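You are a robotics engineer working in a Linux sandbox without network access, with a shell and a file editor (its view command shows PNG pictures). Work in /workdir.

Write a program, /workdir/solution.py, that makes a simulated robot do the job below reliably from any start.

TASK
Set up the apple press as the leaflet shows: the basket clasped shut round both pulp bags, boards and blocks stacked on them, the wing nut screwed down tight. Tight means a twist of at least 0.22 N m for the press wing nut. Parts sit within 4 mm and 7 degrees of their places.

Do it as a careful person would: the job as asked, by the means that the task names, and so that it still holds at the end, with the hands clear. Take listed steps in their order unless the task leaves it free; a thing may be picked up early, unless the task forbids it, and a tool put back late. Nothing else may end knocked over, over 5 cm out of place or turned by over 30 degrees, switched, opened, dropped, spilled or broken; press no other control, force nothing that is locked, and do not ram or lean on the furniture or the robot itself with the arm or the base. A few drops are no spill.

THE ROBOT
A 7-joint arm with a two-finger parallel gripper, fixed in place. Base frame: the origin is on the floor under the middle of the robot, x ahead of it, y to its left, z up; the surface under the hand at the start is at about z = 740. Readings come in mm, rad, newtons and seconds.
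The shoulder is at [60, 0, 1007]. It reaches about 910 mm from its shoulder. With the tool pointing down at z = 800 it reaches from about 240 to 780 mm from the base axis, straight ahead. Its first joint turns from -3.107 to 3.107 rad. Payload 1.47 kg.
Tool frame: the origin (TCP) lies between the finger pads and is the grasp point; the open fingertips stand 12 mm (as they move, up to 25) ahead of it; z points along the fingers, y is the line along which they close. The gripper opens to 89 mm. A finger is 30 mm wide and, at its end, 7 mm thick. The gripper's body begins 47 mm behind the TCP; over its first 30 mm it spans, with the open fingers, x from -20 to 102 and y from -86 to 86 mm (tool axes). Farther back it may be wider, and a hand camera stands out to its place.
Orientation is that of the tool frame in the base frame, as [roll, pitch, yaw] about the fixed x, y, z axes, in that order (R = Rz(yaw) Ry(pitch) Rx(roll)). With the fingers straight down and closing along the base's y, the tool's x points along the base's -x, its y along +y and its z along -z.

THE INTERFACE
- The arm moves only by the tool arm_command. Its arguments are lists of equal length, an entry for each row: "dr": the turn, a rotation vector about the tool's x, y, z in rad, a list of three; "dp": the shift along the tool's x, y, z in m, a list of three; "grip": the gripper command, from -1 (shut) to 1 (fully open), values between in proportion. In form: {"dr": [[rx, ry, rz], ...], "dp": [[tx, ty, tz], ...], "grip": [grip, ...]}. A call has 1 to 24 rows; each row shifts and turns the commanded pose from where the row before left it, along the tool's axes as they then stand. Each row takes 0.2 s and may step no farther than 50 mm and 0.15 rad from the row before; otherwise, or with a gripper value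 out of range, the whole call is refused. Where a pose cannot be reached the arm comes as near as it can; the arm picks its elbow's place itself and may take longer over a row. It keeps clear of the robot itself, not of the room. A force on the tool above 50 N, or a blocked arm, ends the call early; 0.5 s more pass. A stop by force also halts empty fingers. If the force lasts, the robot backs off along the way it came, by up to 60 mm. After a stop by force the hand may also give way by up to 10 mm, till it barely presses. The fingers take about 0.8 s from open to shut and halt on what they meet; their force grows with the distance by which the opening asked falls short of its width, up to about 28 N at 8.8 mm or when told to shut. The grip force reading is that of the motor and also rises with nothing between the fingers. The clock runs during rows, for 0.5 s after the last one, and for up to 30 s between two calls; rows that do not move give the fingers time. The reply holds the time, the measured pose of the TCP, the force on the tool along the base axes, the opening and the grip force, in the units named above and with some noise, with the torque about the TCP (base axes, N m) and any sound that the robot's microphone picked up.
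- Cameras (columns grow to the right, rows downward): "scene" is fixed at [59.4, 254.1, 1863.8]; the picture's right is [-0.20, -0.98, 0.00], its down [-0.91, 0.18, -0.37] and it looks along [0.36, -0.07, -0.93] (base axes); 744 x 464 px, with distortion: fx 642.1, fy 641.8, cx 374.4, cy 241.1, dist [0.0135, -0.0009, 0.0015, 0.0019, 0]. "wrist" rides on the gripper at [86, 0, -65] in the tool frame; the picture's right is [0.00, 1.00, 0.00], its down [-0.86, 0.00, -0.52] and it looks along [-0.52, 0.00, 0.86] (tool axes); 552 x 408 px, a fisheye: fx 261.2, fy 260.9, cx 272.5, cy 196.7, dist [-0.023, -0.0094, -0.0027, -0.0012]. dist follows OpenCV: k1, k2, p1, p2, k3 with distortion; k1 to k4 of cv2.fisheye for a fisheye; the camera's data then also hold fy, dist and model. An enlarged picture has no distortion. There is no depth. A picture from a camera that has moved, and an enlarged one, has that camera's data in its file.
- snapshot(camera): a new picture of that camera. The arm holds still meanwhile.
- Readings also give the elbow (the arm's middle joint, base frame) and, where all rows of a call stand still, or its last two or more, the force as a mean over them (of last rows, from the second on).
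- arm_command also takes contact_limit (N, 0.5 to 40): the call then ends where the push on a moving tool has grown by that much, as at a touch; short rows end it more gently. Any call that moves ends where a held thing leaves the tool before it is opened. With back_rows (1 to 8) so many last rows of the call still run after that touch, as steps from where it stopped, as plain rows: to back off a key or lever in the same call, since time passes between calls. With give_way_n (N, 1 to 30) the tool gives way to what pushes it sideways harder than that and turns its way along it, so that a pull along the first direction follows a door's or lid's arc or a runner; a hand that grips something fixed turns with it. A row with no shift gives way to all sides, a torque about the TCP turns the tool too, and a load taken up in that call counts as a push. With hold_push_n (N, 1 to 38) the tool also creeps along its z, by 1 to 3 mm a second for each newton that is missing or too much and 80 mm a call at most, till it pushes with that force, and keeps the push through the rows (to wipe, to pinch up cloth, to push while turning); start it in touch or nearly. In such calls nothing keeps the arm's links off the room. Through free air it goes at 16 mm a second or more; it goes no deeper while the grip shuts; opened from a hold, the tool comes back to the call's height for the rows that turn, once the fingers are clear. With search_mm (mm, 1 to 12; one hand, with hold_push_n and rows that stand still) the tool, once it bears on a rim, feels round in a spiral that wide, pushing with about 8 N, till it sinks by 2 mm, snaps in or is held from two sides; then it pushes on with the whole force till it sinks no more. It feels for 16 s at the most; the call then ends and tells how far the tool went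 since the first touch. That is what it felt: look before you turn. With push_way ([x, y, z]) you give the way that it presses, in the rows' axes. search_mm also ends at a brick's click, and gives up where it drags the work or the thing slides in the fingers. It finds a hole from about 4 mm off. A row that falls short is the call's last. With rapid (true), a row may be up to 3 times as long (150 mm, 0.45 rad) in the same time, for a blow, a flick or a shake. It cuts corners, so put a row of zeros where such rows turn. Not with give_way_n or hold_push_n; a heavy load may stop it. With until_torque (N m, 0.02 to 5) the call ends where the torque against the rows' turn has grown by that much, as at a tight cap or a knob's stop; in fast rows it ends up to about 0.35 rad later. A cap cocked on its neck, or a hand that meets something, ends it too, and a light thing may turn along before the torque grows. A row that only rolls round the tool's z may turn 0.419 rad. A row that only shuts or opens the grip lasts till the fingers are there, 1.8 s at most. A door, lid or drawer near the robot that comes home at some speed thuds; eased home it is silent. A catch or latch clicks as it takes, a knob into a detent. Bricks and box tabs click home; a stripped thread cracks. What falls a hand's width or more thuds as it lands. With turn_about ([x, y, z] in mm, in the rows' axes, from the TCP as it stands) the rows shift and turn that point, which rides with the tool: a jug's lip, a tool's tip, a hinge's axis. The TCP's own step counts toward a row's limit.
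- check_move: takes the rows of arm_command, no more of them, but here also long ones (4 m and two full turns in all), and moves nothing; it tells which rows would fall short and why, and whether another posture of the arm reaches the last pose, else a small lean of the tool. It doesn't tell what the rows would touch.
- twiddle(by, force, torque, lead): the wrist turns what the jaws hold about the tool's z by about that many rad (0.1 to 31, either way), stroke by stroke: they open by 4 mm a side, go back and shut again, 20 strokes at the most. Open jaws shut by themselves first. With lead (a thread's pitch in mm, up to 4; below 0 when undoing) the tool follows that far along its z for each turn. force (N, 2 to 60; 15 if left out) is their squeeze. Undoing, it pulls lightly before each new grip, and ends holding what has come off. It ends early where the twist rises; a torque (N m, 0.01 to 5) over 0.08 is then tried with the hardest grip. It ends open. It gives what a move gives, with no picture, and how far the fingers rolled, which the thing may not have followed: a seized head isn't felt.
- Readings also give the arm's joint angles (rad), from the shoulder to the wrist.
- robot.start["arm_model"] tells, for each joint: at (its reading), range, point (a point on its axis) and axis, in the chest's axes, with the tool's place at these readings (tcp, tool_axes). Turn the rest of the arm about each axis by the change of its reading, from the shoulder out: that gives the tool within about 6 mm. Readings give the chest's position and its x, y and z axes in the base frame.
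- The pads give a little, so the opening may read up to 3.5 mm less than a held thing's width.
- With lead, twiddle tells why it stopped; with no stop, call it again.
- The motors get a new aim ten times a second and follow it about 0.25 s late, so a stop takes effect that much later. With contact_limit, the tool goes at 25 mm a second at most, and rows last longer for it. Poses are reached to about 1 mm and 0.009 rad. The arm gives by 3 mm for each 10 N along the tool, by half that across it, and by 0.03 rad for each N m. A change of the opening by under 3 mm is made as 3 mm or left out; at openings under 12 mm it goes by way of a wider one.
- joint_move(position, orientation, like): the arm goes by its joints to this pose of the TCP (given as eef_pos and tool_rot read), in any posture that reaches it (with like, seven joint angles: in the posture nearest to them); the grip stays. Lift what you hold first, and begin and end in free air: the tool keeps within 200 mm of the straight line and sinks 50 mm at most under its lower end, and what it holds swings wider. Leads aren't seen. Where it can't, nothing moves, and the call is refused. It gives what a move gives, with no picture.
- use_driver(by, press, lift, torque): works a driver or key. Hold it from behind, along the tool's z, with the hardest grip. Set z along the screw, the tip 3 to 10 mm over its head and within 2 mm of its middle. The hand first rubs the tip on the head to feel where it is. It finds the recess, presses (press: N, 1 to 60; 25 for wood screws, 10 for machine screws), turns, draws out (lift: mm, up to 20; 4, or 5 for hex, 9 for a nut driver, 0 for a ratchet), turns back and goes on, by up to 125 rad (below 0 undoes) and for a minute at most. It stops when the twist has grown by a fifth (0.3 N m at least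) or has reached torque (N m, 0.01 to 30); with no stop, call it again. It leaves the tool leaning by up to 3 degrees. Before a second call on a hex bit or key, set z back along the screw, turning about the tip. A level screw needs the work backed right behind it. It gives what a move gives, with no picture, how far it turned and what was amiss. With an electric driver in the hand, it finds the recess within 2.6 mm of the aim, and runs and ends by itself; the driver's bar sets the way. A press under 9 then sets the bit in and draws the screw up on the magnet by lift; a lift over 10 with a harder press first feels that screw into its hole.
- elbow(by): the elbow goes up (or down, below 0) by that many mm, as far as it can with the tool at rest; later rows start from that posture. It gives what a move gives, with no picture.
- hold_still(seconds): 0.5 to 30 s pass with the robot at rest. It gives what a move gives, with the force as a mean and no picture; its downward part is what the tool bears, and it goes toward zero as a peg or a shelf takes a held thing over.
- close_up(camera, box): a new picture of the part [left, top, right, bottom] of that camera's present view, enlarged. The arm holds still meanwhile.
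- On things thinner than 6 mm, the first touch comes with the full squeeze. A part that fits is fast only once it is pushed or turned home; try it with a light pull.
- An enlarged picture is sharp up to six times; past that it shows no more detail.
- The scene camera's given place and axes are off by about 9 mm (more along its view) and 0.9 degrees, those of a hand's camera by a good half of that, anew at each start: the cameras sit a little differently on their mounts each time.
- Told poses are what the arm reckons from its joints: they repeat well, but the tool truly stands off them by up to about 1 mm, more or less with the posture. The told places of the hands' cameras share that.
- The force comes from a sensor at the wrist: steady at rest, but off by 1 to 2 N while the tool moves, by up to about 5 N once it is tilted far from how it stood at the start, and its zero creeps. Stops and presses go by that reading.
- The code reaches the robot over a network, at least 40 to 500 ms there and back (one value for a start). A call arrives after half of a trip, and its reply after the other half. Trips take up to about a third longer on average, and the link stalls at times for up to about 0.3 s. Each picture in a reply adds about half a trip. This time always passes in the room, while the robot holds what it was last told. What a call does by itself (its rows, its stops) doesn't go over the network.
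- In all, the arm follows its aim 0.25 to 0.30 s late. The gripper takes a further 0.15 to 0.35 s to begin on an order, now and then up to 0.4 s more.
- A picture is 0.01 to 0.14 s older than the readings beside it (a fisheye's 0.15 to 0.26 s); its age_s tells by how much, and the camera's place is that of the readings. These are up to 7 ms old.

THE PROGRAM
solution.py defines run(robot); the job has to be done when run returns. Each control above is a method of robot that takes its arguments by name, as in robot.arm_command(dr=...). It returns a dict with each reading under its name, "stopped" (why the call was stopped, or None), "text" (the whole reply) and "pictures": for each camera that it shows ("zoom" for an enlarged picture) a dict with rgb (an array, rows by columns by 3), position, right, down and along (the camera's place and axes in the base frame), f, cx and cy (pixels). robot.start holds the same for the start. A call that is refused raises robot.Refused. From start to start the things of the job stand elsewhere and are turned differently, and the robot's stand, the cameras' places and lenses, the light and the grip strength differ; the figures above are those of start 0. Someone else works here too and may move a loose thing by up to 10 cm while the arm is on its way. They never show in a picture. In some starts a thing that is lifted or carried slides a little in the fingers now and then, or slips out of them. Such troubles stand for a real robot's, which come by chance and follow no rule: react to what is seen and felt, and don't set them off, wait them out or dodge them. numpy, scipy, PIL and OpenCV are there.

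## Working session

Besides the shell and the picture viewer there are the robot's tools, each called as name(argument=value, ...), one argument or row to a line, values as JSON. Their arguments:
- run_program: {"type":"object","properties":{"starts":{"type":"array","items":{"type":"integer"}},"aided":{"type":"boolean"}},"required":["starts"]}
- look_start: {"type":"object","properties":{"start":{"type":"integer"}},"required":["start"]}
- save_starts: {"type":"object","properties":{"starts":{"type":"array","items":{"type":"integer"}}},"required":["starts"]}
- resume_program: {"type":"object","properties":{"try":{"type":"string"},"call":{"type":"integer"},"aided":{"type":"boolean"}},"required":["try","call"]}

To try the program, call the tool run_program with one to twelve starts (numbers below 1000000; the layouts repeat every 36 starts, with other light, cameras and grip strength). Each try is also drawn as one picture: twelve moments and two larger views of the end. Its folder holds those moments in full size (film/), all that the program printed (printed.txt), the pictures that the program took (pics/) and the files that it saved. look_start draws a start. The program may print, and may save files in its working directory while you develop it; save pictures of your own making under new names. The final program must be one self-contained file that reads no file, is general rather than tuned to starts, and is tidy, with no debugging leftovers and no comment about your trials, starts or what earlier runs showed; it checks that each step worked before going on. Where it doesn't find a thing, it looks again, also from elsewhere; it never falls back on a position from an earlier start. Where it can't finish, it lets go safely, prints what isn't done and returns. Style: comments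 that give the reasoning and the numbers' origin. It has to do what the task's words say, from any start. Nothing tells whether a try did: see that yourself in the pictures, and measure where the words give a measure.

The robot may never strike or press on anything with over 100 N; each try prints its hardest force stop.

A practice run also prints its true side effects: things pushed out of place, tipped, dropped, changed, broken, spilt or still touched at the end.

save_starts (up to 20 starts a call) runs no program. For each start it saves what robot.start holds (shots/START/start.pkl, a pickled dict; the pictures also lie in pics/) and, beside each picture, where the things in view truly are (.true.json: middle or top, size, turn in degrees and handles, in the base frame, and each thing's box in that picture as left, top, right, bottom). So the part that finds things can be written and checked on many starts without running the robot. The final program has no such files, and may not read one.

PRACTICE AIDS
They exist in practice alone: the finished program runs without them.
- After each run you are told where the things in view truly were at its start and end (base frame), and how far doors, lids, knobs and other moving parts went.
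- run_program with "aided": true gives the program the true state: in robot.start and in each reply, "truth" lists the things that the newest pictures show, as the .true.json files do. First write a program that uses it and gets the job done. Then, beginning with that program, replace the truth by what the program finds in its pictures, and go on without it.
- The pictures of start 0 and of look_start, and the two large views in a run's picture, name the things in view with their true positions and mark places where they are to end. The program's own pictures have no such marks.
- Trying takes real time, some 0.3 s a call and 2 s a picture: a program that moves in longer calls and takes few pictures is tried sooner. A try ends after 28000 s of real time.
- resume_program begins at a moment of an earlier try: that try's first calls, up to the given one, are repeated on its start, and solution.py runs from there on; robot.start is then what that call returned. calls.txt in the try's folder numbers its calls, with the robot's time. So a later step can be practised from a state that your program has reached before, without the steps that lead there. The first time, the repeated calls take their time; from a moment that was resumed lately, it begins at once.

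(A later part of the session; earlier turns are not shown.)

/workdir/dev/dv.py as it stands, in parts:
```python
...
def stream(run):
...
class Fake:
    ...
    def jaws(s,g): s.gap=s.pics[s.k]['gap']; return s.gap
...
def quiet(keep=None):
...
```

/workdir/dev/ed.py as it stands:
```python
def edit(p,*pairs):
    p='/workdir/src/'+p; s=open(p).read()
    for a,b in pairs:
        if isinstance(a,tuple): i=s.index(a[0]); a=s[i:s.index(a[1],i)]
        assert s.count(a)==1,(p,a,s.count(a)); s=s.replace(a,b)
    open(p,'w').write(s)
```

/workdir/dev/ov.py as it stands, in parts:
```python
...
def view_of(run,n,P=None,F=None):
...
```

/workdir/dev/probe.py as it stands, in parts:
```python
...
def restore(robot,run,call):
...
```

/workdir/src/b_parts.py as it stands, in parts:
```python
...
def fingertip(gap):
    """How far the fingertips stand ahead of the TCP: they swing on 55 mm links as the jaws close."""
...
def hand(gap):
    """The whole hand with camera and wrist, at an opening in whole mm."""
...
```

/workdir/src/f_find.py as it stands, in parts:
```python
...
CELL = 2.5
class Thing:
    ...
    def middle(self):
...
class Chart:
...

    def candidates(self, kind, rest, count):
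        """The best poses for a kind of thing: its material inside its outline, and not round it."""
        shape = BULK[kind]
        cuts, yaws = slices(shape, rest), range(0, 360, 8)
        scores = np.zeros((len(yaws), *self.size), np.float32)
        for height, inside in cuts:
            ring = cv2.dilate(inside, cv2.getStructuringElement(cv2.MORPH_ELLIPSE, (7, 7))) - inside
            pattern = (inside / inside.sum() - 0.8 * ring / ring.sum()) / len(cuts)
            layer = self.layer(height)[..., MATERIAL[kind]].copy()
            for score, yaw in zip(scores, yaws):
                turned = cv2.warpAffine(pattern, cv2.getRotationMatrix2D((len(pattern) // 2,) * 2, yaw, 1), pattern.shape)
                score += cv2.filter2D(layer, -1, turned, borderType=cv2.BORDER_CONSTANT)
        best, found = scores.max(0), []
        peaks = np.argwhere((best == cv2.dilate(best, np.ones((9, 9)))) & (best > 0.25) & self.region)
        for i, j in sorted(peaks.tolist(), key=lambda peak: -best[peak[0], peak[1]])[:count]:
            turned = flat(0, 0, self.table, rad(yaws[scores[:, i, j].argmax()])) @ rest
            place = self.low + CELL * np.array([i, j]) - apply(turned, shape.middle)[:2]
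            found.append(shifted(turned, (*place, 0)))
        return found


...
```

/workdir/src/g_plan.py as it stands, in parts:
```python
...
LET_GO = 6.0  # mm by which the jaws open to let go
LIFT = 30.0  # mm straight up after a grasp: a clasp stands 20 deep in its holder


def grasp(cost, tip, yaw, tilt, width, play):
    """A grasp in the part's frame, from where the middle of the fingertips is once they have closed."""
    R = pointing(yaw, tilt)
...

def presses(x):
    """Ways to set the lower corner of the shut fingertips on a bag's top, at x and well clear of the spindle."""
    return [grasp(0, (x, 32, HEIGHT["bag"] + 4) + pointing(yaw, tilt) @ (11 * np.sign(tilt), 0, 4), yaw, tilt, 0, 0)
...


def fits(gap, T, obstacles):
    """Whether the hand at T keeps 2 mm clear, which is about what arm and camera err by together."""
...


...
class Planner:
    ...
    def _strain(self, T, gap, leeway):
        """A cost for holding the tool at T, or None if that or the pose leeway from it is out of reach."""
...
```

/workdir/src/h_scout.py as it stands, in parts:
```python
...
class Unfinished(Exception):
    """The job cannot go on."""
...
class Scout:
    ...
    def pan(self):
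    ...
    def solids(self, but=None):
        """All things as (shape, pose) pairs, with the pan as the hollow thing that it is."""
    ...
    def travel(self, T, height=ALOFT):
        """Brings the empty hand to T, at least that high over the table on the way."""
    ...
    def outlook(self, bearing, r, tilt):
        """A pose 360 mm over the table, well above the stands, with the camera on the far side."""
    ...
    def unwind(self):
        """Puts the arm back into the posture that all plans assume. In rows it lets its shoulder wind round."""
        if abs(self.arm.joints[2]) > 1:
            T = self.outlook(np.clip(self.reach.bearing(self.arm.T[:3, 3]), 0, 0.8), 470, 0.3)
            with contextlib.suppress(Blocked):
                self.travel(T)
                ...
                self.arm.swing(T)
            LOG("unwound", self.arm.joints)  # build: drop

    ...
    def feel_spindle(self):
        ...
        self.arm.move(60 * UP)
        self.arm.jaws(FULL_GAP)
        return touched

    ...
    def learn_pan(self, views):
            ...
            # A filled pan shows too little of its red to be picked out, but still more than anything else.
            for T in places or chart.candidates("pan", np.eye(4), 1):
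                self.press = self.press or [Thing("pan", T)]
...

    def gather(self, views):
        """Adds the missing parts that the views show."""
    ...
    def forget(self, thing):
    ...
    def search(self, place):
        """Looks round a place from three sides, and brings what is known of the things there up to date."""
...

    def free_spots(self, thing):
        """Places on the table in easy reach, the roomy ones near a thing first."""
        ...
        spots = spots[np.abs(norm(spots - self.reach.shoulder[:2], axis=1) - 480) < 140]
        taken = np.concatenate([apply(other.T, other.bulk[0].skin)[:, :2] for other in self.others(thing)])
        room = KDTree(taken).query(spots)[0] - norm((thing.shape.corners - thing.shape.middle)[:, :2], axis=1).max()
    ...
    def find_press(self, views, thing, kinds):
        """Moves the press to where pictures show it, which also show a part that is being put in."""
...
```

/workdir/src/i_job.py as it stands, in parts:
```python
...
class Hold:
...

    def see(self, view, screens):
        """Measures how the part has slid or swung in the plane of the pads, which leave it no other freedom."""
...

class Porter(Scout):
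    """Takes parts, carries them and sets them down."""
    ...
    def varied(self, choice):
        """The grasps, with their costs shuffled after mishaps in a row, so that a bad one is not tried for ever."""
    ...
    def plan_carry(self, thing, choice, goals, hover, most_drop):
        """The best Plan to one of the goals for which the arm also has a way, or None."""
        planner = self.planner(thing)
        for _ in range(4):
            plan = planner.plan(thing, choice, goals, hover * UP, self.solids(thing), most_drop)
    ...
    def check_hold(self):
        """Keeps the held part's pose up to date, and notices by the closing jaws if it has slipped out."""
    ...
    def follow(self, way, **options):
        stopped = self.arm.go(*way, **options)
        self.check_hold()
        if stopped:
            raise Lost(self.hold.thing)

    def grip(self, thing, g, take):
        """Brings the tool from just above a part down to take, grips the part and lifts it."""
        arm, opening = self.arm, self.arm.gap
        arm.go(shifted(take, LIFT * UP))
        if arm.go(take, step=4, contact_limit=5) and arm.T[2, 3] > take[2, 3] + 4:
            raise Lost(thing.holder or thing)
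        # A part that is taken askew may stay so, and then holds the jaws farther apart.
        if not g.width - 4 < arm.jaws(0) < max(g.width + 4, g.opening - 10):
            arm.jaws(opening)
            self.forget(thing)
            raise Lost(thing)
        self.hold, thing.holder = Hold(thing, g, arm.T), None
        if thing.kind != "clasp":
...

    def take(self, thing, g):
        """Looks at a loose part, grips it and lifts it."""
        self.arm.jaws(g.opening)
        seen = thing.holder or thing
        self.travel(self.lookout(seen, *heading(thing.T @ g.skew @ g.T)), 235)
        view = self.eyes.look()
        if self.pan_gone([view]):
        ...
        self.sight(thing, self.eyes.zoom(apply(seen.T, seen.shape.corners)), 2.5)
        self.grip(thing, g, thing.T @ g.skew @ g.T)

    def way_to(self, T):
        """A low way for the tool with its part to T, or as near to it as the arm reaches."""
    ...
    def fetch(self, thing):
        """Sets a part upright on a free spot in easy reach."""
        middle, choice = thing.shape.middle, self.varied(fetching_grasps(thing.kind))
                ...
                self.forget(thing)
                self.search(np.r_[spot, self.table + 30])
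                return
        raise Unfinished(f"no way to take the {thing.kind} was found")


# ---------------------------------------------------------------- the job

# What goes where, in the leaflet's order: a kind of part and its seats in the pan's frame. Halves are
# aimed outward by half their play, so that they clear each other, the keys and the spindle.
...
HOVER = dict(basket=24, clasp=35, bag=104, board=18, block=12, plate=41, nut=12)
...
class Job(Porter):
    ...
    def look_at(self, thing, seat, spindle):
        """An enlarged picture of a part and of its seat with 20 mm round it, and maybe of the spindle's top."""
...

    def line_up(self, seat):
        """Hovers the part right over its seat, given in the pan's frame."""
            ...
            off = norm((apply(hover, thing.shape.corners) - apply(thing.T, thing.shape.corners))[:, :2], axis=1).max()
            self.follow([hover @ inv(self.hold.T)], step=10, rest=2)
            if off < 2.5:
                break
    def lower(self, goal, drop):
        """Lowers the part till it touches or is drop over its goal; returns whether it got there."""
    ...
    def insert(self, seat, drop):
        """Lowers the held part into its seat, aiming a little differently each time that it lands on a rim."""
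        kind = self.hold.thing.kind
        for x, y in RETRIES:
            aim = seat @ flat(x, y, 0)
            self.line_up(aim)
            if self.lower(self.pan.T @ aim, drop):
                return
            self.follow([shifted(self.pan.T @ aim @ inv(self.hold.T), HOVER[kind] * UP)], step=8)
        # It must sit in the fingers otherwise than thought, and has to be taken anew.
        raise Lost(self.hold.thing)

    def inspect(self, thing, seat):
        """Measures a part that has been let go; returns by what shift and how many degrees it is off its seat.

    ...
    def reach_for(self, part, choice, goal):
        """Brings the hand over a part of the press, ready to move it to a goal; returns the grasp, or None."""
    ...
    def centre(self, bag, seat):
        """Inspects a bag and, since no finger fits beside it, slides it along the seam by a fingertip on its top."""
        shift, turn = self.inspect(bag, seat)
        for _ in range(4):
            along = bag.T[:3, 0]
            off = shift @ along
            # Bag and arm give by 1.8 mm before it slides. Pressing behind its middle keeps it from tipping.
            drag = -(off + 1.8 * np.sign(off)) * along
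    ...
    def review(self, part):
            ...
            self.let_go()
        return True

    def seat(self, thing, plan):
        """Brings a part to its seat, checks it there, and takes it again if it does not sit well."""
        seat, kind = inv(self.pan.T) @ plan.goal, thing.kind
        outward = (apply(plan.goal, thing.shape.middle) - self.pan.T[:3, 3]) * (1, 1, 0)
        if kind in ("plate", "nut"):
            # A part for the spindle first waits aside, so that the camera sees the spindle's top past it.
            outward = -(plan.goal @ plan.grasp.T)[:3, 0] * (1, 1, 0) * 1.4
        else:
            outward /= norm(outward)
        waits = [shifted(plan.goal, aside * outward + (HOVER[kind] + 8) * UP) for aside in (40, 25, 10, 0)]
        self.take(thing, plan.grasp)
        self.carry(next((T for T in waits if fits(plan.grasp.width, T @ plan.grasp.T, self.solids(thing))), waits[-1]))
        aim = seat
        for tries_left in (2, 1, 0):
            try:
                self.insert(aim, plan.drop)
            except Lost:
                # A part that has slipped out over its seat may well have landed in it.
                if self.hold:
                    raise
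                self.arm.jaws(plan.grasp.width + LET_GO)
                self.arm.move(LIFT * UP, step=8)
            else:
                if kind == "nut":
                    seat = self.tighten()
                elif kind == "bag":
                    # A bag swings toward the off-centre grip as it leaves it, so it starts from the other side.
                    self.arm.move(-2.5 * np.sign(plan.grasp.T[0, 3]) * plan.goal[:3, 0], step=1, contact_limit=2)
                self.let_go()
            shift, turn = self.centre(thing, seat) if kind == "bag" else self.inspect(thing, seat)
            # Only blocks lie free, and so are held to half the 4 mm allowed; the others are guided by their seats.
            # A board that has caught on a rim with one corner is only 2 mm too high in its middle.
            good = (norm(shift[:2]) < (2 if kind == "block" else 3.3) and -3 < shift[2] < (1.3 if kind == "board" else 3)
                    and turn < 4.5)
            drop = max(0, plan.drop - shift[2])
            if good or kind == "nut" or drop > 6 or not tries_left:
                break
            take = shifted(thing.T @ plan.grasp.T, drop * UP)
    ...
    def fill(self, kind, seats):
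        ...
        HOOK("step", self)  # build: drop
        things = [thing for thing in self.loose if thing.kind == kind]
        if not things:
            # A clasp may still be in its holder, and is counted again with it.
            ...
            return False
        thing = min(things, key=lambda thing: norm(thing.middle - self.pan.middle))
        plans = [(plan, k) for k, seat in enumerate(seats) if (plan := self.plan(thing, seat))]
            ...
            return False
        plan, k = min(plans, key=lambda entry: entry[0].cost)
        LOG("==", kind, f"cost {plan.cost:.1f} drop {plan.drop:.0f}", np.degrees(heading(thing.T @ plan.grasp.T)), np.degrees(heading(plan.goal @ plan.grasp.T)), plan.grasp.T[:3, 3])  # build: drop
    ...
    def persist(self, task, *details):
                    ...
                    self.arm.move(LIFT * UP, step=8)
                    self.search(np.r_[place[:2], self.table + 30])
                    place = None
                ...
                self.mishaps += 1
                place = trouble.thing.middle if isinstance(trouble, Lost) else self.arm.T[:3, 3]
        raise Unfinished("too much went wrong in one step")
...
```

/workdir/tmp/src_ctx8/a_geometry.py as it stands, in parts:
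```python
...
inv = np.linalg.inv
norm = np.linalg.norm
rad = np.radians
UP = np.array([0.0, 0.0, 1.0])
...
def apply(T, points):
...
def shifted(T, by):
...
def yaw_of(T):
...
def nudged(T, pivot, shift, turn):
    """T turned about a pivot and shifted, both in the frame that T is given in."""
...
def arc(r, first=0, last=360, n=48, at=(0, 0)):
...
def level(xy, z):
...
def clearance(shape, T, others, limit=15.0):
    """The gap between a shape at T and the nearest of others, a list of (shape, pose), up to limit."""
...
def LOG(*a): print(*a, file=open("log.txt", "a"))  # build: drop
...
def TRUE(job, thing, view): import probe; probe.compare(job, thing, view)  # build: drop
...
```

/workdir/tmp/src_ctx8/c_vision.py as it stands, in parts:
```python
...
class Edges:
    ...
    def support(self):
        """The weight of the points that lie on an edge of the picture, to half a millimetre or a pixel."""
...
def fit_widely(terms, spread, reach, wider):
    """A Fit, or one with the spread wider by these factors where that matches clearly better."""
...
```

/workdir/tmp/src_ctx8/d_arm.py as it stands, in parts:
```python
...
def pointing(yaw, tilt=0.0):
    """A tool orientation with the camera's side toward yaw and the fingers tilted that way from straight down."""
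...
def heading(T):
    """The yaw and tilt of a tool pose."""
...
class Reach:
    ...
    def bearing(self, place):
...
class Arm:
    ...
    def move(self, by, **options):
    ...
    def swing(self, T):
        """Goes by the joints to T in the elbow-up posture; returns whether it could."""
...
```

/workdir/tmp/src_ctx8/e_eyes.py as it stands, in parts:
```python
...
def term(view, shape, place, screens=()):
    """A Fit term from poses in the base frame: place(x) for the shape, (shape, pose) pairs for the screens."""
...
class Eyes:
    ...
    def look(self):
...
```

```bash
cd /workdir && cp -r src tmp/src_ctx9 && cd dev && python - <<'E'
from ed import edit
edit('f_find.py',
 ('''    def candidates(self, kind, rest, count):''','''    def candidates(self, kind, rest, count, least=0.25):'''),
 ('''(best > 0.25) & self.region''','''(best > least) & self.region'''))
edit('g_plan.py',
 (('def presses(x):','def fits('),'''def presses(spots):
    """Ways to set the lower corner of the shut fingertips, which is rounded by 4 mm, on one of the spots."""
    return [grasp(0, spot + 4 * UP + pointing(yaw, tilt) @ (11 * np.sign(tilt), 0, 4), yaw, tilt, 0, 0)
            for spot in spots for yaw in rad(np.arange(0, 360, 30)) for tilt in rad([24, -24, 32, -32, 40, -40, 48])]


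def room_to_lift(shape, T, obstacles, limit):
    """The least gap between a part and the obstacles as it rises from T past the pan's bowl, up to limit."""
    return min(clearance(shape, shifted(T, up * UP), obstacles, limit) for up in (0, 15, 30, 45))


'''),
 ('''LIFT = 30.0  # mm straight up after a grasp: a clasp stands 20 deep in its holder
''','''LIFT = 30.0  # mm straight up after a grasp: a clasp stands 20 deep in its holder
# The parts that fit under the pan, with level spots on their tops by which a fingertip can drag them.
TOPS = dict(plate=level(arc(28, n=8)[1:], 5), block=level([(-32, 0), (0, 0), (32, 0)], 20),
            board=level([(-36, 19), (0, 19), (0, 42), (36, 19)], 14), nut=level([(0, 0)], 24))
'''))
edit('h_scout.py',
 ('''chart.candidates("pan", np.eye(4), 1):''','''chart.candidates("pan", np.eye(4), 1, least=0.12):'''),
 (('''            T = self.outlook(np.clip(''','''            LOG("unwound"'''),'''            # The hand may sink by 50 mm and swing its camera down, which still clears spindle and stands.
            T = shifted(self.outlook(np.clip(self.reach.bearing(self.arm.T[:3, 3]), 0, 0.8), 470, 0.3), 60 * UP)
            with contextlib.suppress(Blocked):
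                self.travel(T, 380)
            if self.arm.T[2, 3] > self.table + 370:
                self.arm.swing(T)
'''),
 (('''    def free_spots(self, thing):''','''        taken = np.concatenate('''),'''    def inland(self, spots):
        """How far spots on the table are from its edge."""
        low, _, top = self.ground
        depth = cv2.distanceTransform(np.pad(top, 1).astype(np.uint8), cv2.DIST_L2, 5) * CELL
        return depth[tuple(((spots - low) / CELL + 1).astype(int).clip(0, np.array(depth.shape) - 1).T)]

    def free_spots(self, thing):
        """Places on the table in easy reach, the roomy ones near a thing first."""
        spots = np.mgrid[-200:700:25, -650:651:25].reshape(2, -1).T.astype(float)
        spots = spots[(self.inland(spots) > 70) & (np.abs(norm(spots - self.reach.shoulder[:2], axis=1) - 480) < 140)]
'''))
edit('i_job.py',
 (('''    def see(self, view, screens):''','''class Porter'''),'''    def see(self, views, screens):
        """The part's pose once it has slid or swung in the plane of the pads, which leave it no other freedom."""
        def slid(x):
            return nudged(self.T, fingertip(self.grasp.width) * UP, x[:3], x[3:])

        fit = fit_widely([term(view, self.outline, lambda x, view=view: view.tool @ slid(x), screens) for view in views],
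                         [2, 0.4, 2, 0.008, 0.05, 0.015], 8, (3, 1, 3, 1, 3, 1))
        LOG("  held", fit.x * (1, 1, 1, 57, 57, 57), f"{fit.support:.2f} n{fit.count:.0f}")  # build: drop
        return slid(fit.x)


'''),
 ('''        planner = self.planner(thing)
        for _ in range(4):''','''        if thing.kind in TOPS and room_to_lift(thing.shape, thing.T, [self.pan.bulk], 1) < 1:
            return None
        planner = self.planner(thing)
        for _ in range(4):'''),
 ('''    def take(self, thing, g):
        """Looks at a loose part, grips it and lifts it."""''','''    def approach(self, thing, g):
        """Looks at a loose part, and brings the hand over it for a grasp."""'''),
 ('''2.5)
        self.grip(thing, g, thing.T @ g.skew @ g.T)
''','''2.5)

    def take(self, thing, g):
        self.approach(thing, g)
        self.grip(thing, g, thing.T @ g.skew @ g.T)
'''),
 ('''        """Sets a part upright on a free spot in easy reach."""''','''        """Sets a part upright on a free spot in easy reach; returns whether there was a way."""'''),
 ('''                return
        raise Unfinished(f"no way to take the {thing.kind} was found")
''','''                return True
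        return False

    def drag(self, by):
        """Lowers the shut fingertips on the part under them, slides it along by that much, and rises again."""
        arm, way = self.arm, by / norm(by)
        if arm.move(-(LIFT + 5) * UP, step=2, contact_limit=2):
            start, free, asked, gone = arm.T[:3, 3], arm.force, 0, 0
            # 5 mm deeper make about 8 N, with which the fingertip holds better than the part's support.
            arm.move(-5 * UP, step=1)
            # The arm gives by about 1 mm for each newton, so it goes on by what is missing, unless the part is stuck.
            while norm(by) - gone > 0.7 and asked - gone < 14 and (free - arm.force) @ way < 12 and not arm.stopped:
                stride = min(norm(by) - gone, 12)
                arm.move(stride * way, step=1.5, rest=2)
                asked, gone = asked + stride, (arm.T[:3, 3] - start) @ way
            arm.move((gone - asked) * way, step=2)
        arm.move(LIFT * UP, step=8)

    def pull_clear(self, thing):
        """Drags a flat part out from under the pan or from between others; returns whether there was a way."""
        planner = self.planner(thing)
        tightest = min(2, clearance(thing.shape, thing.T, planner.obstacles))
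        ways = level(np.r_[arc(35, n=12)[1:], arc(70, n=12)[1:]], 0)
        ways = [by for by in ways[self.inland((thing.middle + ways)[:, :2]) > 50]
                if all(clearance(thing.shape, shifted(thing.T, share * by), planner.obstacles) >= tightest
                       for share in (0.25, 0.5, 0.75, 1))]
        for by in sorted(ways, key=lambda by: -room_to_lift(thing.shape, shifted(thing.T, by), planner.obstacles, 50))[:4]:
            plan = planner.plan(thing, presses(TOPS.get(thing.kind, ())), [shifted(thing.T, by)], LIFT * UP,
                                self.solids(thing), 0)
            if plan:
                LOG("== fetch drag", thing.kind, by, f"cost {plan.cost:.1f}", np.degrees(heading(thing.T @ plan.grasp.T)), plan.grasp.T[:3, 3])  # build: drop
                self.approach(thing, plan.grasp)
                self.arm.go(shifted(thing.T @ plan.grasp.T, LIFT * UP))
                self.drag(by)
                self.forget(thing)
                self.search(thing.middle + by)
                return True
        return False
'''),
 (('''        self.check_hold()
        thing = self.hold.thing
        on_spindle''','''    def line_up'''),'''        self.check_hold()
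        hold, thing = self.hold, self.hold.thing
        on_spindle = thing.kind in ("plate", "nut")
        view = self.look_at(thing, seat, on_spindle)
        T = hold.see([view], self.solids(thing))
        if norm(apply(T, thing.shape.corners) - apply(hold.T, thing.shape.corners), axis=1).max() > 4:
            # An edge of the press may pass for the part's own, but does not rise with the hand.
            self.arm.move(15 * UP, step=8, rest=2)
            self.check_hold()
            before, view = view, self.look_at(thing, seat, on_spindle)
            T = hold.see([before, view], self.solids(thing))
        hold.T, thing.T = T, view.tool @ T
        self.find_press([view], thing, ["pan"] if on_spindle else ["pan", "basket", "board", "block"])
        TRUE(self, thing, view)  # build: drop

'''),
 ('''step=10, rest=2)
            if off < 2.5:''','''step=10, rest=2, contact_limit=5)
            if off < 2.5:'''),
 ('''            self.line_up(aim)
            if self.lower(self.pan.T @ aim, drop):
                return
            self.follow([shifted(self.pan.T @ aim @ inv(self.hold.T), HOVER[kind] * UP)], step=8)
''','''            self.line_up(aim)
            hover = self.arm.aim
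            if self.lower(self.pan.T @ aim, drop):
                return
            on_rim = self.arm.T[2, 3] < hover[2, 3] - 3
            self.follow([hover], step=8)
            if not on_rim:
                break
'''),
 ('''        """Lowers the held part into its seat, aiming a little differently each time that it lands on a rim."""
        kind = self.hold.thing.kind
''','''        """Lowers the held part into its seat, aiming a little differently each time that it lands on a rim."""
'''),
 (('''            # Bag and arm give by 1.8''','''            shift, turn = self.inspect(bag, seat)
        return'''),'''            # The bag gives by 1.5 mm before it slides. Pressing behind its middle keeps it from tipping.
            by, spot = -(off + 1.5 * np.sign(off)) * along, np.array([12 * np.sign(off), 32, HEIGHT["bag"]])
            if abs(off) < 1.8 or abs(shift[2]) > 3 or not self.reach_for(bag, presses([spot]), shifted(bag.T, by)):
                break
            self.drag(by)
'''),
 ('''        things = [thing for thing in self.loose if thing.kind == kind]
        if not things:''','''        self.unwind()
        things = sorted((thing for thing in self.loose if thing.kind == kind),
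                        key=lambda thing: norm(thing.middle - self.pan.middle))
        if not things:'''),
 (('''        thing = min(things, key=lambda thing: norm(thing.middle - self.pan.middle))''','''        plan, k = min(plans'''),'''        for thing in things:
            plans = [(plan, k) for k, seat in enumerate(seats) if (plan := self.plan(thing, seat))]
            if plans:
                break
        else:
            if not any(self.fetch(thing) or self.pull_clear(thing) for thing in things):
                raise Unfinished(f"no way to take a {kind} was found")
            return False
'''),
 ('''                    self.search(np.r_[place[:2], self.table + 30])''','''                    self.unwind()
                    self.search(place)'''),
 ('''                place = trouble.thing.middle if isinstance(trouble, Lost) else self.arm.T[:3, 3]''',
  '''                # What stands in the hand's way unforeseen is most likely the pan with its spindle.
                place = (trouble.thing if isinstance(trouble, Lost) else self.pan).middle'''),
 ('self.search(np.r_[spot, self.table + 30])','self.search(spot)'),
)
edit('h_scout.py',
 ('''        self.arm.jaws(FULL_GAP)
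        views = [self.eyes.look() for''','''        place = np.r_[place[:2], self.table + 30]
        self.arm.jaws(FULL_GAP)
        views = [self.eyes.look() for'''))
E
export OMP_NUM_THREADS=1; cat > t33.py <<'E'
from dv import *
import i_job,probe,ov,glob,re
from i_job import *
quiet(print)
def views_of(run,ns):
    P=stream(run); F=ov.fits(run); return [ov.view_of(run,n,P,F)[0] for n in ns]
class Stop(Exception): pass
def stop(*a): raise Stop()
for run,ck,kind,ns in(('037_start23',430,'plate',range(132,140)),('037_start20',415,'plate',range(137,140)),('037_start21',471,'block',())):
    job=probe.restore(None,run,ck); job.approach=stop
    if ns: job.loose=[t for t in job.loose if t.kind!=kind]; job.gather(views_of(run,ns))
    for th in [t for t in job.loose if t.kind==kind]:
        t=time.time(); print(run,th.middle,round(norm(th.middle[:2]-job.pan.T[:2,3])),'room',room_to_lift(th.shape,th.T,[job.pan.bulk],30))
        seats=next(s for k,s in job.steps if s); p=[job.plan(th,s) for s in seats]; print(' plans',[q and round(q.cost,1) for q in p],f'{time.time()-t:.0f}s')
        if not any(p):
            for f in (job.fetch,job.pull_clear):
                try: print(f.__name__,f(th))
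                except Stop: pass
                print(f'{time.time()-t:.0f}s')
E
python t33.py
```

```text
  found plate [355.1 -16.6 747.5] -0 lean 0 [85.2 57.7] 1.26
037_start23 [355.1 -16.6 747.5] 104 room -8.27159577154282
 plans [None] 0s
fetch False
0s
pull_clear False
75s
  found plate [294.2 335.6 747.3] 0 lean 0 [84.7 56.8] 1.24
037_start20 [294.2 335.6 747.3] 154 room -4.246701104393281
 plans [None] 0s
fetch False
0s
== fetch drag plate [-60.6 -35.    0. ] cost 0.4 [150.4  24. ] [-21.3 -18.9  32.1]
9s
037_start21 [274.8 462.5 748.9] 233 room 30
 plans [np.float64(1.1), np.float64(1.1)] 7s
037_start21 [579.3 312.7 748.9] 113 room 4.968758277151906
 plans [None, None] 21s
fetch False
177s
== fetch drag block [30.3 17.5  0. ] cost 0.4 [122.2  24. ] [32.9  1.5 47.1]
180s
037_start21 [615.4 265.1 748.9] 162 room 30
 plans [np.float64(1.2), np.float64(1.2)] 5s
037_start21 [672.1 229.6 748.9] 229 room 30
 plans [np.float64(1.1), np.float64(1.1)] 5s
```

```bash
cd /workdir/dev && python - <<'E'
from ed import edit
edit('i_job.py',
 (('''    def pull_clear(self, thing):''','''

# ---------------------------------------------------------------- the job'''),'''    def pull_clear(self, thing):
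        """Drags a flat part out from under the pan or from between others; returns whether there was a way."""
        planner, shape = self.planner(thing), thing.shape
        tightest = min(2, clearance(shape, thing.T, planner.obstacles))
        ways = level(np.r_[arc(35, n=12)[1:], arc(70, n=12)[1:]], 0)
        goals = [shifted(thing.T, by) for by in ways[self.inland((thing.middle + ways)[:, :2]) > 50]
                 if all(clearance(shape, shifted(thing.T, share * by), planner.obstacles) >= tightest
                        for share in (0.25, 0.5, 0.75, 1))]
        now, *rooms = (room_to_lift(shape, T, planner.obstacles, 40) for T in [thing.T, *goals])
        for least in (35, 20, 5):
            better = [goal for goal, room in zip(goals, rooms) if room > max(least, now + 10)]
            choice = self.varied(presses(TOPS.get(thing.kind, ())))
            plan = better and planner.plan(thing, choice, better, LIFT * UP, self.solids(thing), 0)
            if plan:
                by = (plan.goal - thing.T)[:3, 3]
                LOG("== fetch drag", thing.kind, by, least, f"cost {plan.cost:.1f}", np.degrees(heading(thing.T @ plan.grasp.T)), plan.grasp.T[:3, 3])  # build: drop
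                self.approach(thing, plan.grasp)
                self.arm.go(shifted(thing.T @ plan.grasp.T, LIFT * UP))
                self.drag(by)
                self.forget(thing)
                self.search(thing.middle + by)
                return True
        return False
'''),
 ('self.fetch(thing) or self.pull_clear(thing)','self.pull_clear(thing) or self.fetch(thing)'))
E
export OMP_NUM_THREADS=1; sed -i 's/(job.fetch,job.pull_clear)/(job.pull_clear,)/' t33.py; python t33.py
```

```text
  found plate [355.1 -16.6 747.5] -0 lean 0 [85.2 57.7] 1.26
037_start23 [355.1 -16.6 747.5] 104 room -8.27159577154282
 plans [None] 0s
pull_clear False
21s
  found plate [294.2 335.6 747.3] 0 lean 0 [84.7 56.8] 1.24
037_start20 [294.2 335.6 747.3] 154 room -4.246701104393281
 plans [None] 0s
== fetch drag plate [-35.  -60.6   0. ] 35 cost 0.4 [-29.6  24. ] [-26.5  -0.9  32.1]
8s
037_start21 [274.8 462.5 748.9] 233 room 30
 plans [np.float64(1.1), np.float64(1.1)] 6s
037_start21 [579.3 312.7 748.9] 113 room 4.968758277151906
 plans [None, None] 23s
pull_clear False
23s
037_start21 [615.4 265.1 748.9] 162 room 30
 plans [np.float64(1.2), np.float64(1.2)] 7s
037_start21 [672.1 229.6 748.9] 229 room 30
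 plans [np.float64(1.1), np.float64(1.1)] 6s
```

```bash
cd /workdir/dev && export OMP_NUM_THREADS=1; cat > t34.py <<'E'
from dv import *
import i_job,probe,ov,glob,re
from i_job import *
quiet(print)
def views_of(run,ns):
    P=stream(run); F=ov.fits(run); return [ov.view_of(run,n,P,F)[0] for n in ns]
for run,ck,kind,ns in(('037_start23',430,'plate',range(132,140)),('037_start21',471,'block',())):
    job=probe.restore(None,run,ck)
    if ns: job.loose=[t for t in job.loose if t.kind!=kind]; job.gather(views_of(run,ns))
    thing=min([t for t in job.loose if t.kind==kind],key=lambda t:norm(t.middle-job.pan.middle)); self=job
    planner, shape = self.planner(thing), thing.shape
    tightest = min(2, clearance(shape, thing.T, planner.obstacles)); print('tight',tightest,job.pan.T[:3,3],np.degrees(yaw_of(job.pan.T)),np.degrees(yaw_of(thing.T)),'now',room_to_lift(shape, thing.T, planner.obstacles, 40))
    for by in level(np.r_[arc(35, n=12)[1:], arc(70, n=12)[1:]], 0):
        print(by[:2],round(float(self.inland((thing.middle+by)[None,:2])[0])),round(min(clearance(shape, shifted(thing.T, share * by), planner.obstacles) for share in (0.25, 0.5, 0.75, 1)),1),round(room_to_lift(shape, shifted(thing.T,by), planner.obstacles, 40),1),end=' | ')
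    print(); out=[]
    for g in presses(TOPS[kind]):
        take=thing.T@g.T; s=planner._strain(take,0,LIFT*UP)
        if s is not None:
            out.append((min(clearance(hand(0), shifted(take, up * UP), planner.obstacles, 12) for up in (0,20,45)),s,np.degrees(heading(take)),take[:3,3]))
    print(len(out)); [print(round(a,1),round(b,1),c,d) for a,b,c,d in sorted(out,key=lambda e:-e[0])[:6]]
E
python t34.py
```

```text
  found plate [355.1 -16.6 747.5] -0 lean 0 [85.2 57.7] 1.26
tight 2 [458.9 -15.2 740.3] -87.97931243132108 -0.10560010710658208 now -8.27159577154282
[30.3 17.5] 128 8.7 -9.3 | [17.5 30.3] 115 8.7 -9.3 | [ 0. 35.] 98 8.7 -8.3 | [-17.5  30.3] 80 8.7 -7.9 | [-30.3  17.5] 68 8.7 -7.1 | [-35.   0.] 62 8.7 -6.5 | [-30.3 -17.5] 68 8.7 -6.7 | [-17.5 -30.3] 80 8.7 -7.7 | [ -0. -35.] 98 8.7 -8.3 | [ 17.5 -30.3] 115 8.7 -9.3 | [ 30.3 -17.5] 128 8.7 -9.3 | [35. -0.] 132 8.7 -9.3 | [60.6 35. ] 158 8.7 -12.0 | [35.  60.6] 132 8.7 -9.3 | [ 0. 70.] 98 8.7 -3.4 | [-35.   60.6] 62 8.7 19.1 | [-60.6  35. ] 38 8.7 11.2 | [-70.   0.] 28 8.7 14.8 | [-60.6 -35. ] 38 8.7 9.7 | [-35.  -60.6] 62 8.7 13.1 | [ -0. -70.] 98 8.7 -1.8 | [ 35.  -60.6] 132 8.7 -9.3 | [ 60.6 -35. ] 158 8.7 -10.1 | [70. -0.] 168 8.7 -17.4 | 
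503
-1.6 1.5 [-60.1  48. ] [351.3  18.1 770.3]
-2.0 1.4 [59.9 48. ] [351.2 -51.3 770.3]
-2.7 1.6 [29.9 48. ] [348.3 -48.5 770.3]
-2.8 1.5 [119.9 -40. ] [352.8  15.4 771.2]
-2.8 1.0 [-60.1  40. ] [352.8  15.4 771.2]
-3.5 1.5 [-60.1  48. ] [331.5   9.9 770.3]
tight 2 [468.5 333.7 740.1] -42.40725916043156 62.21645679441966 now 4.968758277151906
[30.3 17.5] 354 11.7 11.7 | [17.5 30.3] 352 15.0 8.5 | [ 0. 35.] 343 15.0 -8.1 | [-17.5  30.3] 327 15.0 -9.1 | [-30.3  17.5] 310 15.0 -9.1 | [-35.   0.] 294 15.0 -9.1 | [-30.3 -17.5] 286 15.0 -8.8 | [-17.5 -30.3] 287 15.0 3.6 | [ -0. -35.] 296 2.0 2.0 | [ 17.5 -30.3] 312 -4.5 -4.5 | [ 30.3 -17.5] 329 -8.3 -8.3 | [35. -0.] 345 -1.4 -1.4 | [60.6 35. ] 368 0.0 0.0 | [35.  60.6] 385 0.0 0.0 | [ 0. 70.] 368 5.0 -8.3 | [-35.   60.6] 338 5.7 -9.1 | [-60.6  35. ] 301 5.7 -17.7 | [-70.   0.] 270 12.0 -14.5 | [-60.6 -35. ] 250 15.0 -9.1 | [-35.  -60.6] 254 15.0 2.3 | [ -0. -70.] 271 -8.3 -8.3 | [ 35.  -60.6] 304 -6.1 -6.1 | [ 60.6 -35. ] 339 -8.3 -4.0 | [70. -0.] 358 -8.3 -5.1 | 
185
12 0.3 [122.2  32. ] [595.  339.8 786.5]
12 0.5 [122.2  40. ] [596.7 337.1 786.1]
12 0.7 [122.2  48. ] [598.4 334.5 785.2]
11.8 0.5 [-57.8 -24. ] [593.3 342.5 786.5]
11.8 0.2 [122.2  24. ] [593.3 342.5 786.5]
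9.3 0.9 [-57.8 -32. ] [595.  339.8 786.5]
```

```bash
cd /workdir/dev && export OMP_NUM_THREADS=1; cat > t34.py <<'E'
from dv import *
import i_job,probe,ov,glob,re
from i_job import *
quiet(print)
def views_of(run,ns):
    P=stream(run); F=ov.fits(run); return [ov.view_of(run,n,P,F)[0] for n in ns]
for run,ck,kind,ns in(('037_start23',430,'plate',range(132,140)),):
    job=probe.restore(None,run,ck)
    if ns: job.loose=[t for t in job.loose if t.kind!=kind]; job.gather(views_of(run,ns))
    thing=min([t for t in job.loose if t.kind==kind],key=lambda t:norm(t.middle-job.pan.middle)); self=job
    planner, shape = self.planner(thing), thing.shape
    print([(t.kind,t.middle) for t in job.loose])
    out=[]
    for g in presses(level(arc(32, n=16)[1:], 5)):
        take=thing.T@g.T
        if norm(take[:2,3]-job.pan.T[:2,3])<100: continue
        s=planner._strain(take,0,LIFT*UP)
        if s is not None:
            out.append((min(clearance(hand(0), shifted(take, up * UP), [job.pan.bulk], 12) for up in (0,20,45)),s,np.degrees(heading(take)),take))
    print(len(out)); [print(round(a,1),round(b,1),c,d[:3,3],apply(d,25*UP),[round(clearance(hand(0), shifted(d, up * UP), planner.obstacles, 12),1) for up in (0,20,45)]) for a,b,c,d in sorted(out,key=lambda e:-e[0])[:10]]
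E
python t34.py; python ov.py 037_start23 1 135r 136r 141r
```

```text
  found plate [355.1 -16.6 747.5] -0 lean 0 [85.2 57.7] 1.26
[('holder', array([ 573. , -376. ,  751.5])), ('nut', array([ 397.6, -394.5,  751.5])), ('plate', array([355.1, -16.6, 747.5]))]
519
4.2 1.5 [-60.1  48. ] [339.   19.7 770.3] [348.3   3.6 753.6] [np.float64(4.2), np.float64(4.2), np.float64(10.9)]
3.2 1.5 [-90.1  48. ] [342.9  20.7 770.3] [342.9   2.1 753.6] [np.float64(3.2), np.float64(5.0), np.float64(11.8)]
2.3 1.0 [-60.1  40. ] [340.6  17.  771.2] [348.6   3.1 752.1] [np.float64(2.3), np.float64(2.3), np.float64(9.1)]
2.3 1.5 [119.9 -40. ] [340.6  17.  771.2] [348.6   3.1 752.1] [np.float64(2.3), np.float64(2.3), np.float64(9.1)]
1.8 1.5 [ 89.9 -40. ] [342.9  17.6 771.2] [342.9   1.5 752.1] [np.float64(1.8), np.float64(2.8), np.float64(9.9)]
1.8 1.1 [-90.1  40. ] [342.9  17.6 771.2] [342.9   1.5 752.1] [np.float64(1.8), np.float64(2.8), np.float64(9.9)]
1.0 0.9 [-150.1  -32. ] [341.5 -46.9 771.6] [353.  -40.3 750.4] [np.float64(1.0), np.float64(1.2), np.float64(7.1)]
1.0 0.4 [29.9 32. ] [341.5 -46.9 771.6] [353.  -40.3 750.4] [np.float64(-4.2), np.float64(1.2), np.float64(6.0)]
0.7 0.4 [-60.1  32. ] [342.2  14.2 771.6] [348.8   2.7 750.4] [np.float64(2.1), np.float64(0.7), np.float64(7.8)]
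0.7 0.9 [119.9 -32. ] [342.2  14.2 771.6] [348.8   2.7 750.4] [np.float64(2.1), np.float64(0.7), np.float64(7.8)]
```

View /workdir/tmp/a.png

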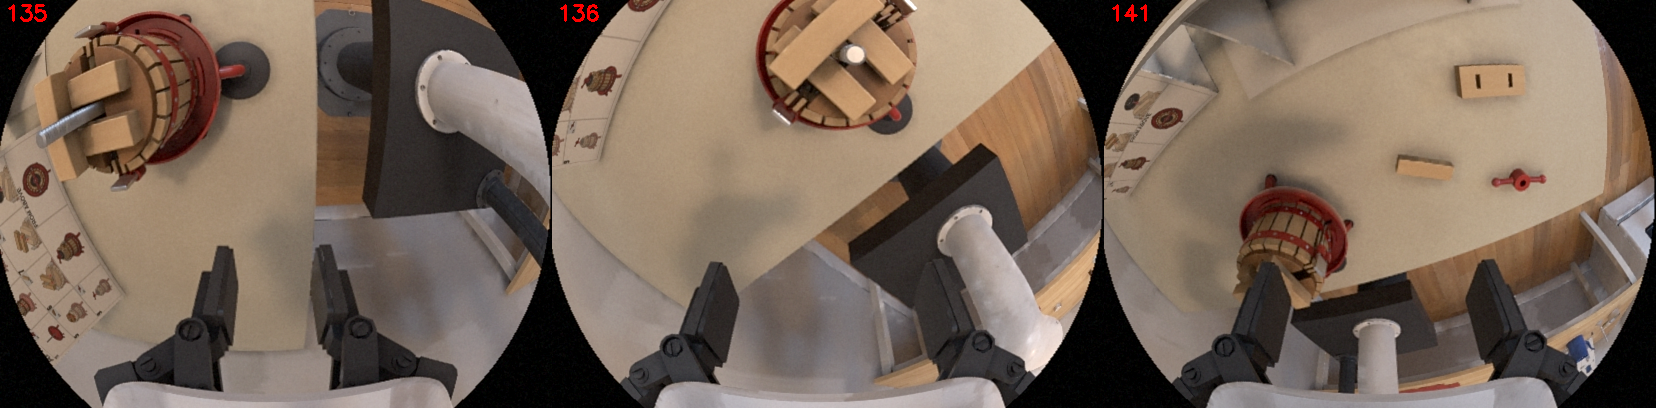

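```bash
cd /workdir/dev && python - <<'E'
from ed import edit
edit('g_plan.py',('level(arc(28, n=8)[1:], 5)','level(arc(32, n=16)[1:], 5)'))
edit('i_job.py',('now + 10)','now + 5)'))
E
echo "037_start23 383" > resume.txt; grep -n "checkpoint" ../runs/037_start23/log.txt | tr '\n' ' '; cp wrapper.py ../solution.py
```

```text
62:checkpoint 65 97:checkpoint 88 134:checkpoint 113 167:checkpoint 135 202:checkpoint 159 241:checkpoint 186 308:checkpoint 235 343:checkpoint 258 388:checkpoint 289 423:checkpoint 312 459:checkpoint 336 495:checkpoint 360 526:checkpoint 383 542:checkpoint 395 558:checkpoint 407 593:checkpoint 430 602:checkpoint 439 
```

resume_program(
  try="037_start23",
  call=383,
  aided=true,
)

```text
start 23: the program ran to its end; ended at 1567 s after 200 calls; force stops 0; side effects: none; picture: runs/038_start23/film.png
truly, at the start (base frame, mm): press pan middle [540.0, -16.0, 847.0], turned -94.0 degrees; basket half middle [435.0, 215.0, 787.0], turned -87.0 degrees; steel clasp middle [577.0, -353.0, 769.0], turned -102.0 degrees; apple pulp bag middle [468.0, 511.0, 784.0], turned 164.0 degrees; half-moon board middle [306.0, 224.0, 747.0], turned 122.0 degrees; basket half middle [572.0, 374.0, 787.0], turned 137.0 degrees; steel clasp middle [567.0, -402.0, 769.0], turned -102.0 degrees; apple pulp bag middle [558.0, 191.0, 784.0], turned -82.0 degrees; half-moon board middle [368.0, 461.0, 747.0], turned -84.0 degrees; press block middle [643.0, -314.0, 750.0], turned 90.0 degrees; press block middle [331.0, -251.0, 750.0], turned 35.0 degrees; press block middle [583.0, -166.0, 750.0], turned 12.0 degrees; press block middle [560.0, -528.0, 750.0], turned -145.0 degrees; thrust plate middle [354.0, -16.0, 748.0], turned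 26.0 degrees; press wing nut middle [396.0, -394.0, 752.0], turned 73.0 degrees; clasp holder middle [572.0, -377.0, 752.0], turned -102.0 degrees
truly, at the end (base frame, mm): press pan middle [450.0, -15.0, 847.0], turned -88.0 degrees; basket half middle [491.0, -13.0, 829.0], turned -88.0 degrees; steel clasp middle [462.0, -85.0, 863.0], turned 92.0 degrees; half-moon board middle [491.0, -13.0, 877.0], turned -88.0 degrees; basket half middle [427.0, -15.0, 829.0], turned 92.0 degrees; steel clasp middle [456.0, 58.0, 863.0], turned 92.0 degrees; apple pulp bag middle [490.0, -15.0, 826.0], turned -93.0 degrees; half-moon board middle [428.0, -16.0, 877.0], turned 93.0 degrees; press block middle [481.0, -14.0, 914.0], turned 93.0 degrees; press block middle [459.0, 6.0, 894.0], turned -178.0 degrees; press block middle [462.0, -35.0, 894.0], turned 2.0 degrees; press block middle [439.0, -14.0, 914.0], turned -88.0 degrees; thrust plate middle [459.0, -15.0, 932.0], turned -61.0 degrees; press wing nut middle [459.0, -15.0, 952.0], turned 93.0 degrees
FINAL half(-1,1,0,0d) clasp(-2,1,0,0d) bag(0,0,0,-1d) board(-1,2,0,0d) half(1,1,0,0d) clasp(1,0,0,0d) bag(1,1,0,-5d) board(0,1,0,1d) block(0,1,0,1d) block(0,-1,0,0d) block(-1,2,0,0d) block(1,-1,0,0d) plate(0,0,0,0d) nut(0,0,0,0d)
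```

```bash
cd /workdir && python dev/ev.py 038_start23; grep -A32 "fetch drag" runs/038_start23/log.txt | cut -c1-150 | head -60; grep -E "unwound" runs/038_start23/log.txt; echo "037_start3 330" > dev/resume.txt
```

```text
038_start23 
|block sight c0.0 s0.02 LOST block |block hh (0,0,-1,0d s0.7) 
FETCH drag 
|plate hh (-1,0,-1,0d s0.7) |nut hh sssssssssss 0.08 0.12 0.17 0.18 0.17 0.2 0.22 0.2 0.2 0.23 0.25 0.3 0.31 0.36 0.34 0.41 0.45 (0,1,-1,3d s0.7)
== fetch drag plate [-35.   60.6   0. ] 5 cost 4.9 [-60.1  48. ] [-16.1  36.3  30.8]
    1208.7 [ 461.1  -79.9 1024.7] F [ 0.2 -0.1 -0.5] T [2. 5. 0.] gap 0.0 q3,7 [ 0.4 -2.1]  
    1217.8 [314.9  60.9 999.8] F [0.3 0.2 0.3] T [-1.  5. -4.] gap 0.0 q3,7 [0.7 1.5]  
    1219.8 [308.2  67.3 999.8] F [ 0.2  0.4 -0.1] T [-5.  1. -3.] gap 0.0 q3,7 [0.7 1.7]  
  press [460.  -14.8 739.3] [ 1.1 -1.3 -0.3  0. ] 0.44 n326
sight plate [355.3 -17.2 747.5] [ 0.4 -2.4  0. ] 0.82 0.74
    #20 err plate [ 1.3 -1.2 -0.5] y-26.2 lean 0.0/0 pan [-0.1  1.2  0.4] y-0.0 lean 0.0/0
    1224.5 [339.5  19.8 800. ] F [ 0.4  0.5 -0.8] T [-5.  3. -4.] gap 0.0 q3,7 [1.3 2.4]  
sight plate [353.6 -15.7 747.5] [-1.7  1.5  0. ] 0.96 0.85
    #21 err plate [-0.4  0.3 -0.5] y-26.0 lean 0.0/0 pan [-0.1  1.2  0.4] y-0.0 lean 0.0/0
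    1226.3 [337.7  21.3 801. ] F [0.3 0.5 0. ] T [-7.  4. -6.] gap 0.0 q3,7 [1.3 2.4]  
    1230.3 [338.1  20.7 773.2] F [0.4 0.5 0.4] T [-5.  3. -4.] gap 0.0 q3,7 [1.6 2.5] stopped in row 16: the force on the tool changed by as much as w
    1232.4 [338.   20.8 772.9] F [-4.8  0.1 24.5] T [-28.   8.  -6.] gap 0.0 q3,7 [1.6 2.5]  
    1235.4 [335.2  29.5 773. ] F [ 4.9 -4.1 18.8] T [-32. -18.  -1.] gap 0.0 q3,7 [1.6 2.6]  
    1238.5 [328.8  39.  772.9] F [ 4.6 -5.2 20.3] T [-35. -15.  -3.] gap 0.0 q3,7 [1.7 2.6]  
    1241.5 [323.   51.8 773. ] F [ 4.1 -2.1 20. ] T [-27. -16.   3.] gap 0.0 q3,7 [1.7 2.6]  
    1244.5 [316.6  61.7 773.1] F [ 4.9 -3.7 20.1] T [-31. -18.  -2.] gap 0.0 q3,7 [1.7 2.6]  
    1247.4 [310.6  72.5 773.1] F [ 5.6 -3.1 20.2] T [-29. -18.   1.] gap 0.0 q3,7 [1.7 2.6]  
    1250.1 [305.2  82.2 773. ] F [ 5.1 -3.  16.5] T [-31. -20.   2.] gap 0.0 q3,7 [1.8 2.6]  
    1251.3 [305.3  82.2 773.1] F [ 3.4 -1.4 16.5] T [-25. -16.  -2.] gap 0.0 q3,7 [1.8 2.6]  
    1253.1 [303.5  81.4 798.7] F [ 0.1  0.4 -0.2] T [-8.  1. -5.] gap 0.0 q3,7 [1.3 2.5]  
    1255.4 [303.5  81.6 798.7] F [ 0.2  0.4 -0.1] T [-6.  2. -5.] gap 88.7 q3,7 [1.3 2.5]  
    1260.7 [ 369.7  -41.1 1031.1] F [ 0.5  0.2 -0.5] T [-4.  7. -1.] gap 88.7 q3,7 [-0.2  1. ]  
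    1265.9 [ 416.7   61.2 1030.1] F [ 0.4  0.2 -0.6] T [ 1.  7. -1.] gap 88.7 q3,7 [-0.3  0.1]  
    1270.8 [ 337.8  142.3 1030.7] F [ 0.4  0.1 -0.5] T [ 1.  9. -1.] gap 88.7 q3,7 [-0.3 -0.7]  
  press [459.2 -14.  738.8] [ 0.3 -0.6 -0.8 -0. ] 0.42 n967
  found plate [322.3  46.5 747.5] 0 lean 0 [86.1 50.6] 1.22
checkpoint 459
== plate cost 0.0 drop 0 [120.1   0. ] [32. -0.] [-0.  -0.  31.4]
    1278.8 [ 337.9  142.3 1030.7] F [ 0.6 -0.  -0.5] T [ 0. 10. -1.] gap 42.2 q3,7 [-0.3 -0.7]  
    1282.6 [287.6 106.3 998.3] F [ 0.3 -0.1 -0.5] T [ 1.  7. -1.] gap 42.2 q3,7 [-0.4 -1.3]  
  press [462.  -17.7 739.3] [ 3.1 -4.2 -0.3 -0. ] 0.42 n244
sight plate [319.4  47.4 747.5] [-2.9  0.9  0. ] 0.87 0.63
unwound [ 0.  -0.2 -0.   1.8 -0.   1.2  0. ]
```

resume_program(
  try="037_start3",
  call=330,
  aided=true,
)

```text
start 3: the program ran to its end; ended at 1279 s after 188 calls; force stops 0; side effects: none; picture: runs/039_start3/film.png
truly, at the start (base frame, mm): press pan middle [542.0, 55.0, 847.0], turned -91.0 degrees; basket half middle [371.0, 253.0, 787.0], turned -95.0 degrees; steel clasp middle [531.0, -367.0, 769.0], turned -95.0 degrees; apple pulp bag middle [604.0, 464.0, 784.0], turned -132.0 degrees; half-moon board middle [324.0, 40.0, 747.0], turned -78.0 degrees; basket half middle [514.0, 284.0, 787.0], turned -70.0 degrees; steel clasp middle [526.0, -417.0, 769.0], turned -95.0 degrees; apple pulp bag middle [489.0, 476.0, 784.0], turned -96.0 degrees; half-moon board middle [348.0, 460.0, 747.0], turned 54.0 degrees; press block middle [591.0, -165.0, 750.0], turned -67.0 degrees; press block middle [399.0, -35.0, 750.0], turned -85.0 degrees; press block middle [335.0, -140.0, 750.0], turned -67.0 degrees; press block middle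 [377.0, -426.0, 750.0], turned 68.0 degrees; thrust plate middle [484.0, -158.0, 748.0], turned 161.0 degrees; press wing nut middle [365.0, -277.0, 752.0], turned -13.0 degrees
truly, at the end (base frame, mm): press pan middle [542.0, 55.0, 847.0], turned -91.0 degrees; basket half middle [582.0, 53.0, 829.0], turned -91.0 degrees; steel clasp middle [549.0, -17.0, 863.0], turned 88.0 degrees; apple pulp bag middle [519.0, 54.0, 826.0], turned 87.0 degrees; half-moon board middle [580.0, 52.0, 877.0], turned -92.0 degrees; basket half middle [518.0, 56.0, 829.0], turned 89.0 degrees; steel clasp middle [551.0, 127.0, 863.0], turned 87.0 degrees; apple pulp bag middle [581.0, 52.0, 826.0], turned -94.0 degrees; half-moon board middle [518.0, 54.0, 877.0], turned 90.0 degrees; press block middle [550.0, 34.0, 894.0], turned 179.0 degrees; press block middle [551.0, 76.0, 894.0], turned 178.0 degrees; press block middle [528.0, 57.0, 914.0], turned -92.0 degrees; press block middle [571.0, 56.0, 914.0], turned -92.0 degrees; thrust plate middle [550.0, 55.0, 932.0], turned -116.0 degrees; press wing nut middle [551.0, 55.0, 952.0], turned 81.0 degrees
FINAL half(1,0,0,0d) clasp(0,-1,0,-1d) bag(-1,2,0,-2d) board(2,-1,0,-1d) half(1,2,0,0d) clasp(0,1,0,-2d) bag(2,0,0,-3d) board(-1,2,0,1d) block(0,-1,0,0d) block(0,0,0,-1d) block(2,2,0,-1d) block(-2,-1,0,-1d) plate(0,-1,0,0d) nut(0,0,0,0d)
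```

```bash
cd /workdir && python dev/ev.py 039_start3
cd dev && python - <<'E'
from ed import edit
edit('i_job.py',
 ('''            # 5 mm deeper make about 8 N, with which the fingertip holds better than the part's support.
            arm.move(-5 * UP, step=1)
''','''            # With 7 N the fingertip holds better than the part's support. That takes 2 mm on steel and 5 on a bag.
            for _ in range(3):
                if arm.move(-2 * UP, step=1, rest=2) or arm.force[2] - free[2] > 7:
                    break
'''))
E
echo "037_start21 471" > resume.txt
```

```text
039_start3 
|block hh (0,1,0,0d s0.7) |block hh (1,1,-1,0d s0.6) 
|plate hh (0,0,-1,0d s0.7) |nut hh sssssssssss 0.07 0.08 0.08 0.12 0.07 0.08 0.06 0.12 0.14 0.12 0.12 0.07 0.13 0.16 0.19 0.2 0.21 0.21 0.19 0.22 0.07 0.04 0.07 0.13 0.23 0.23 0.24 0.13 0.09 0.35 0.38 (1,0,-1,1d s0.7)
```

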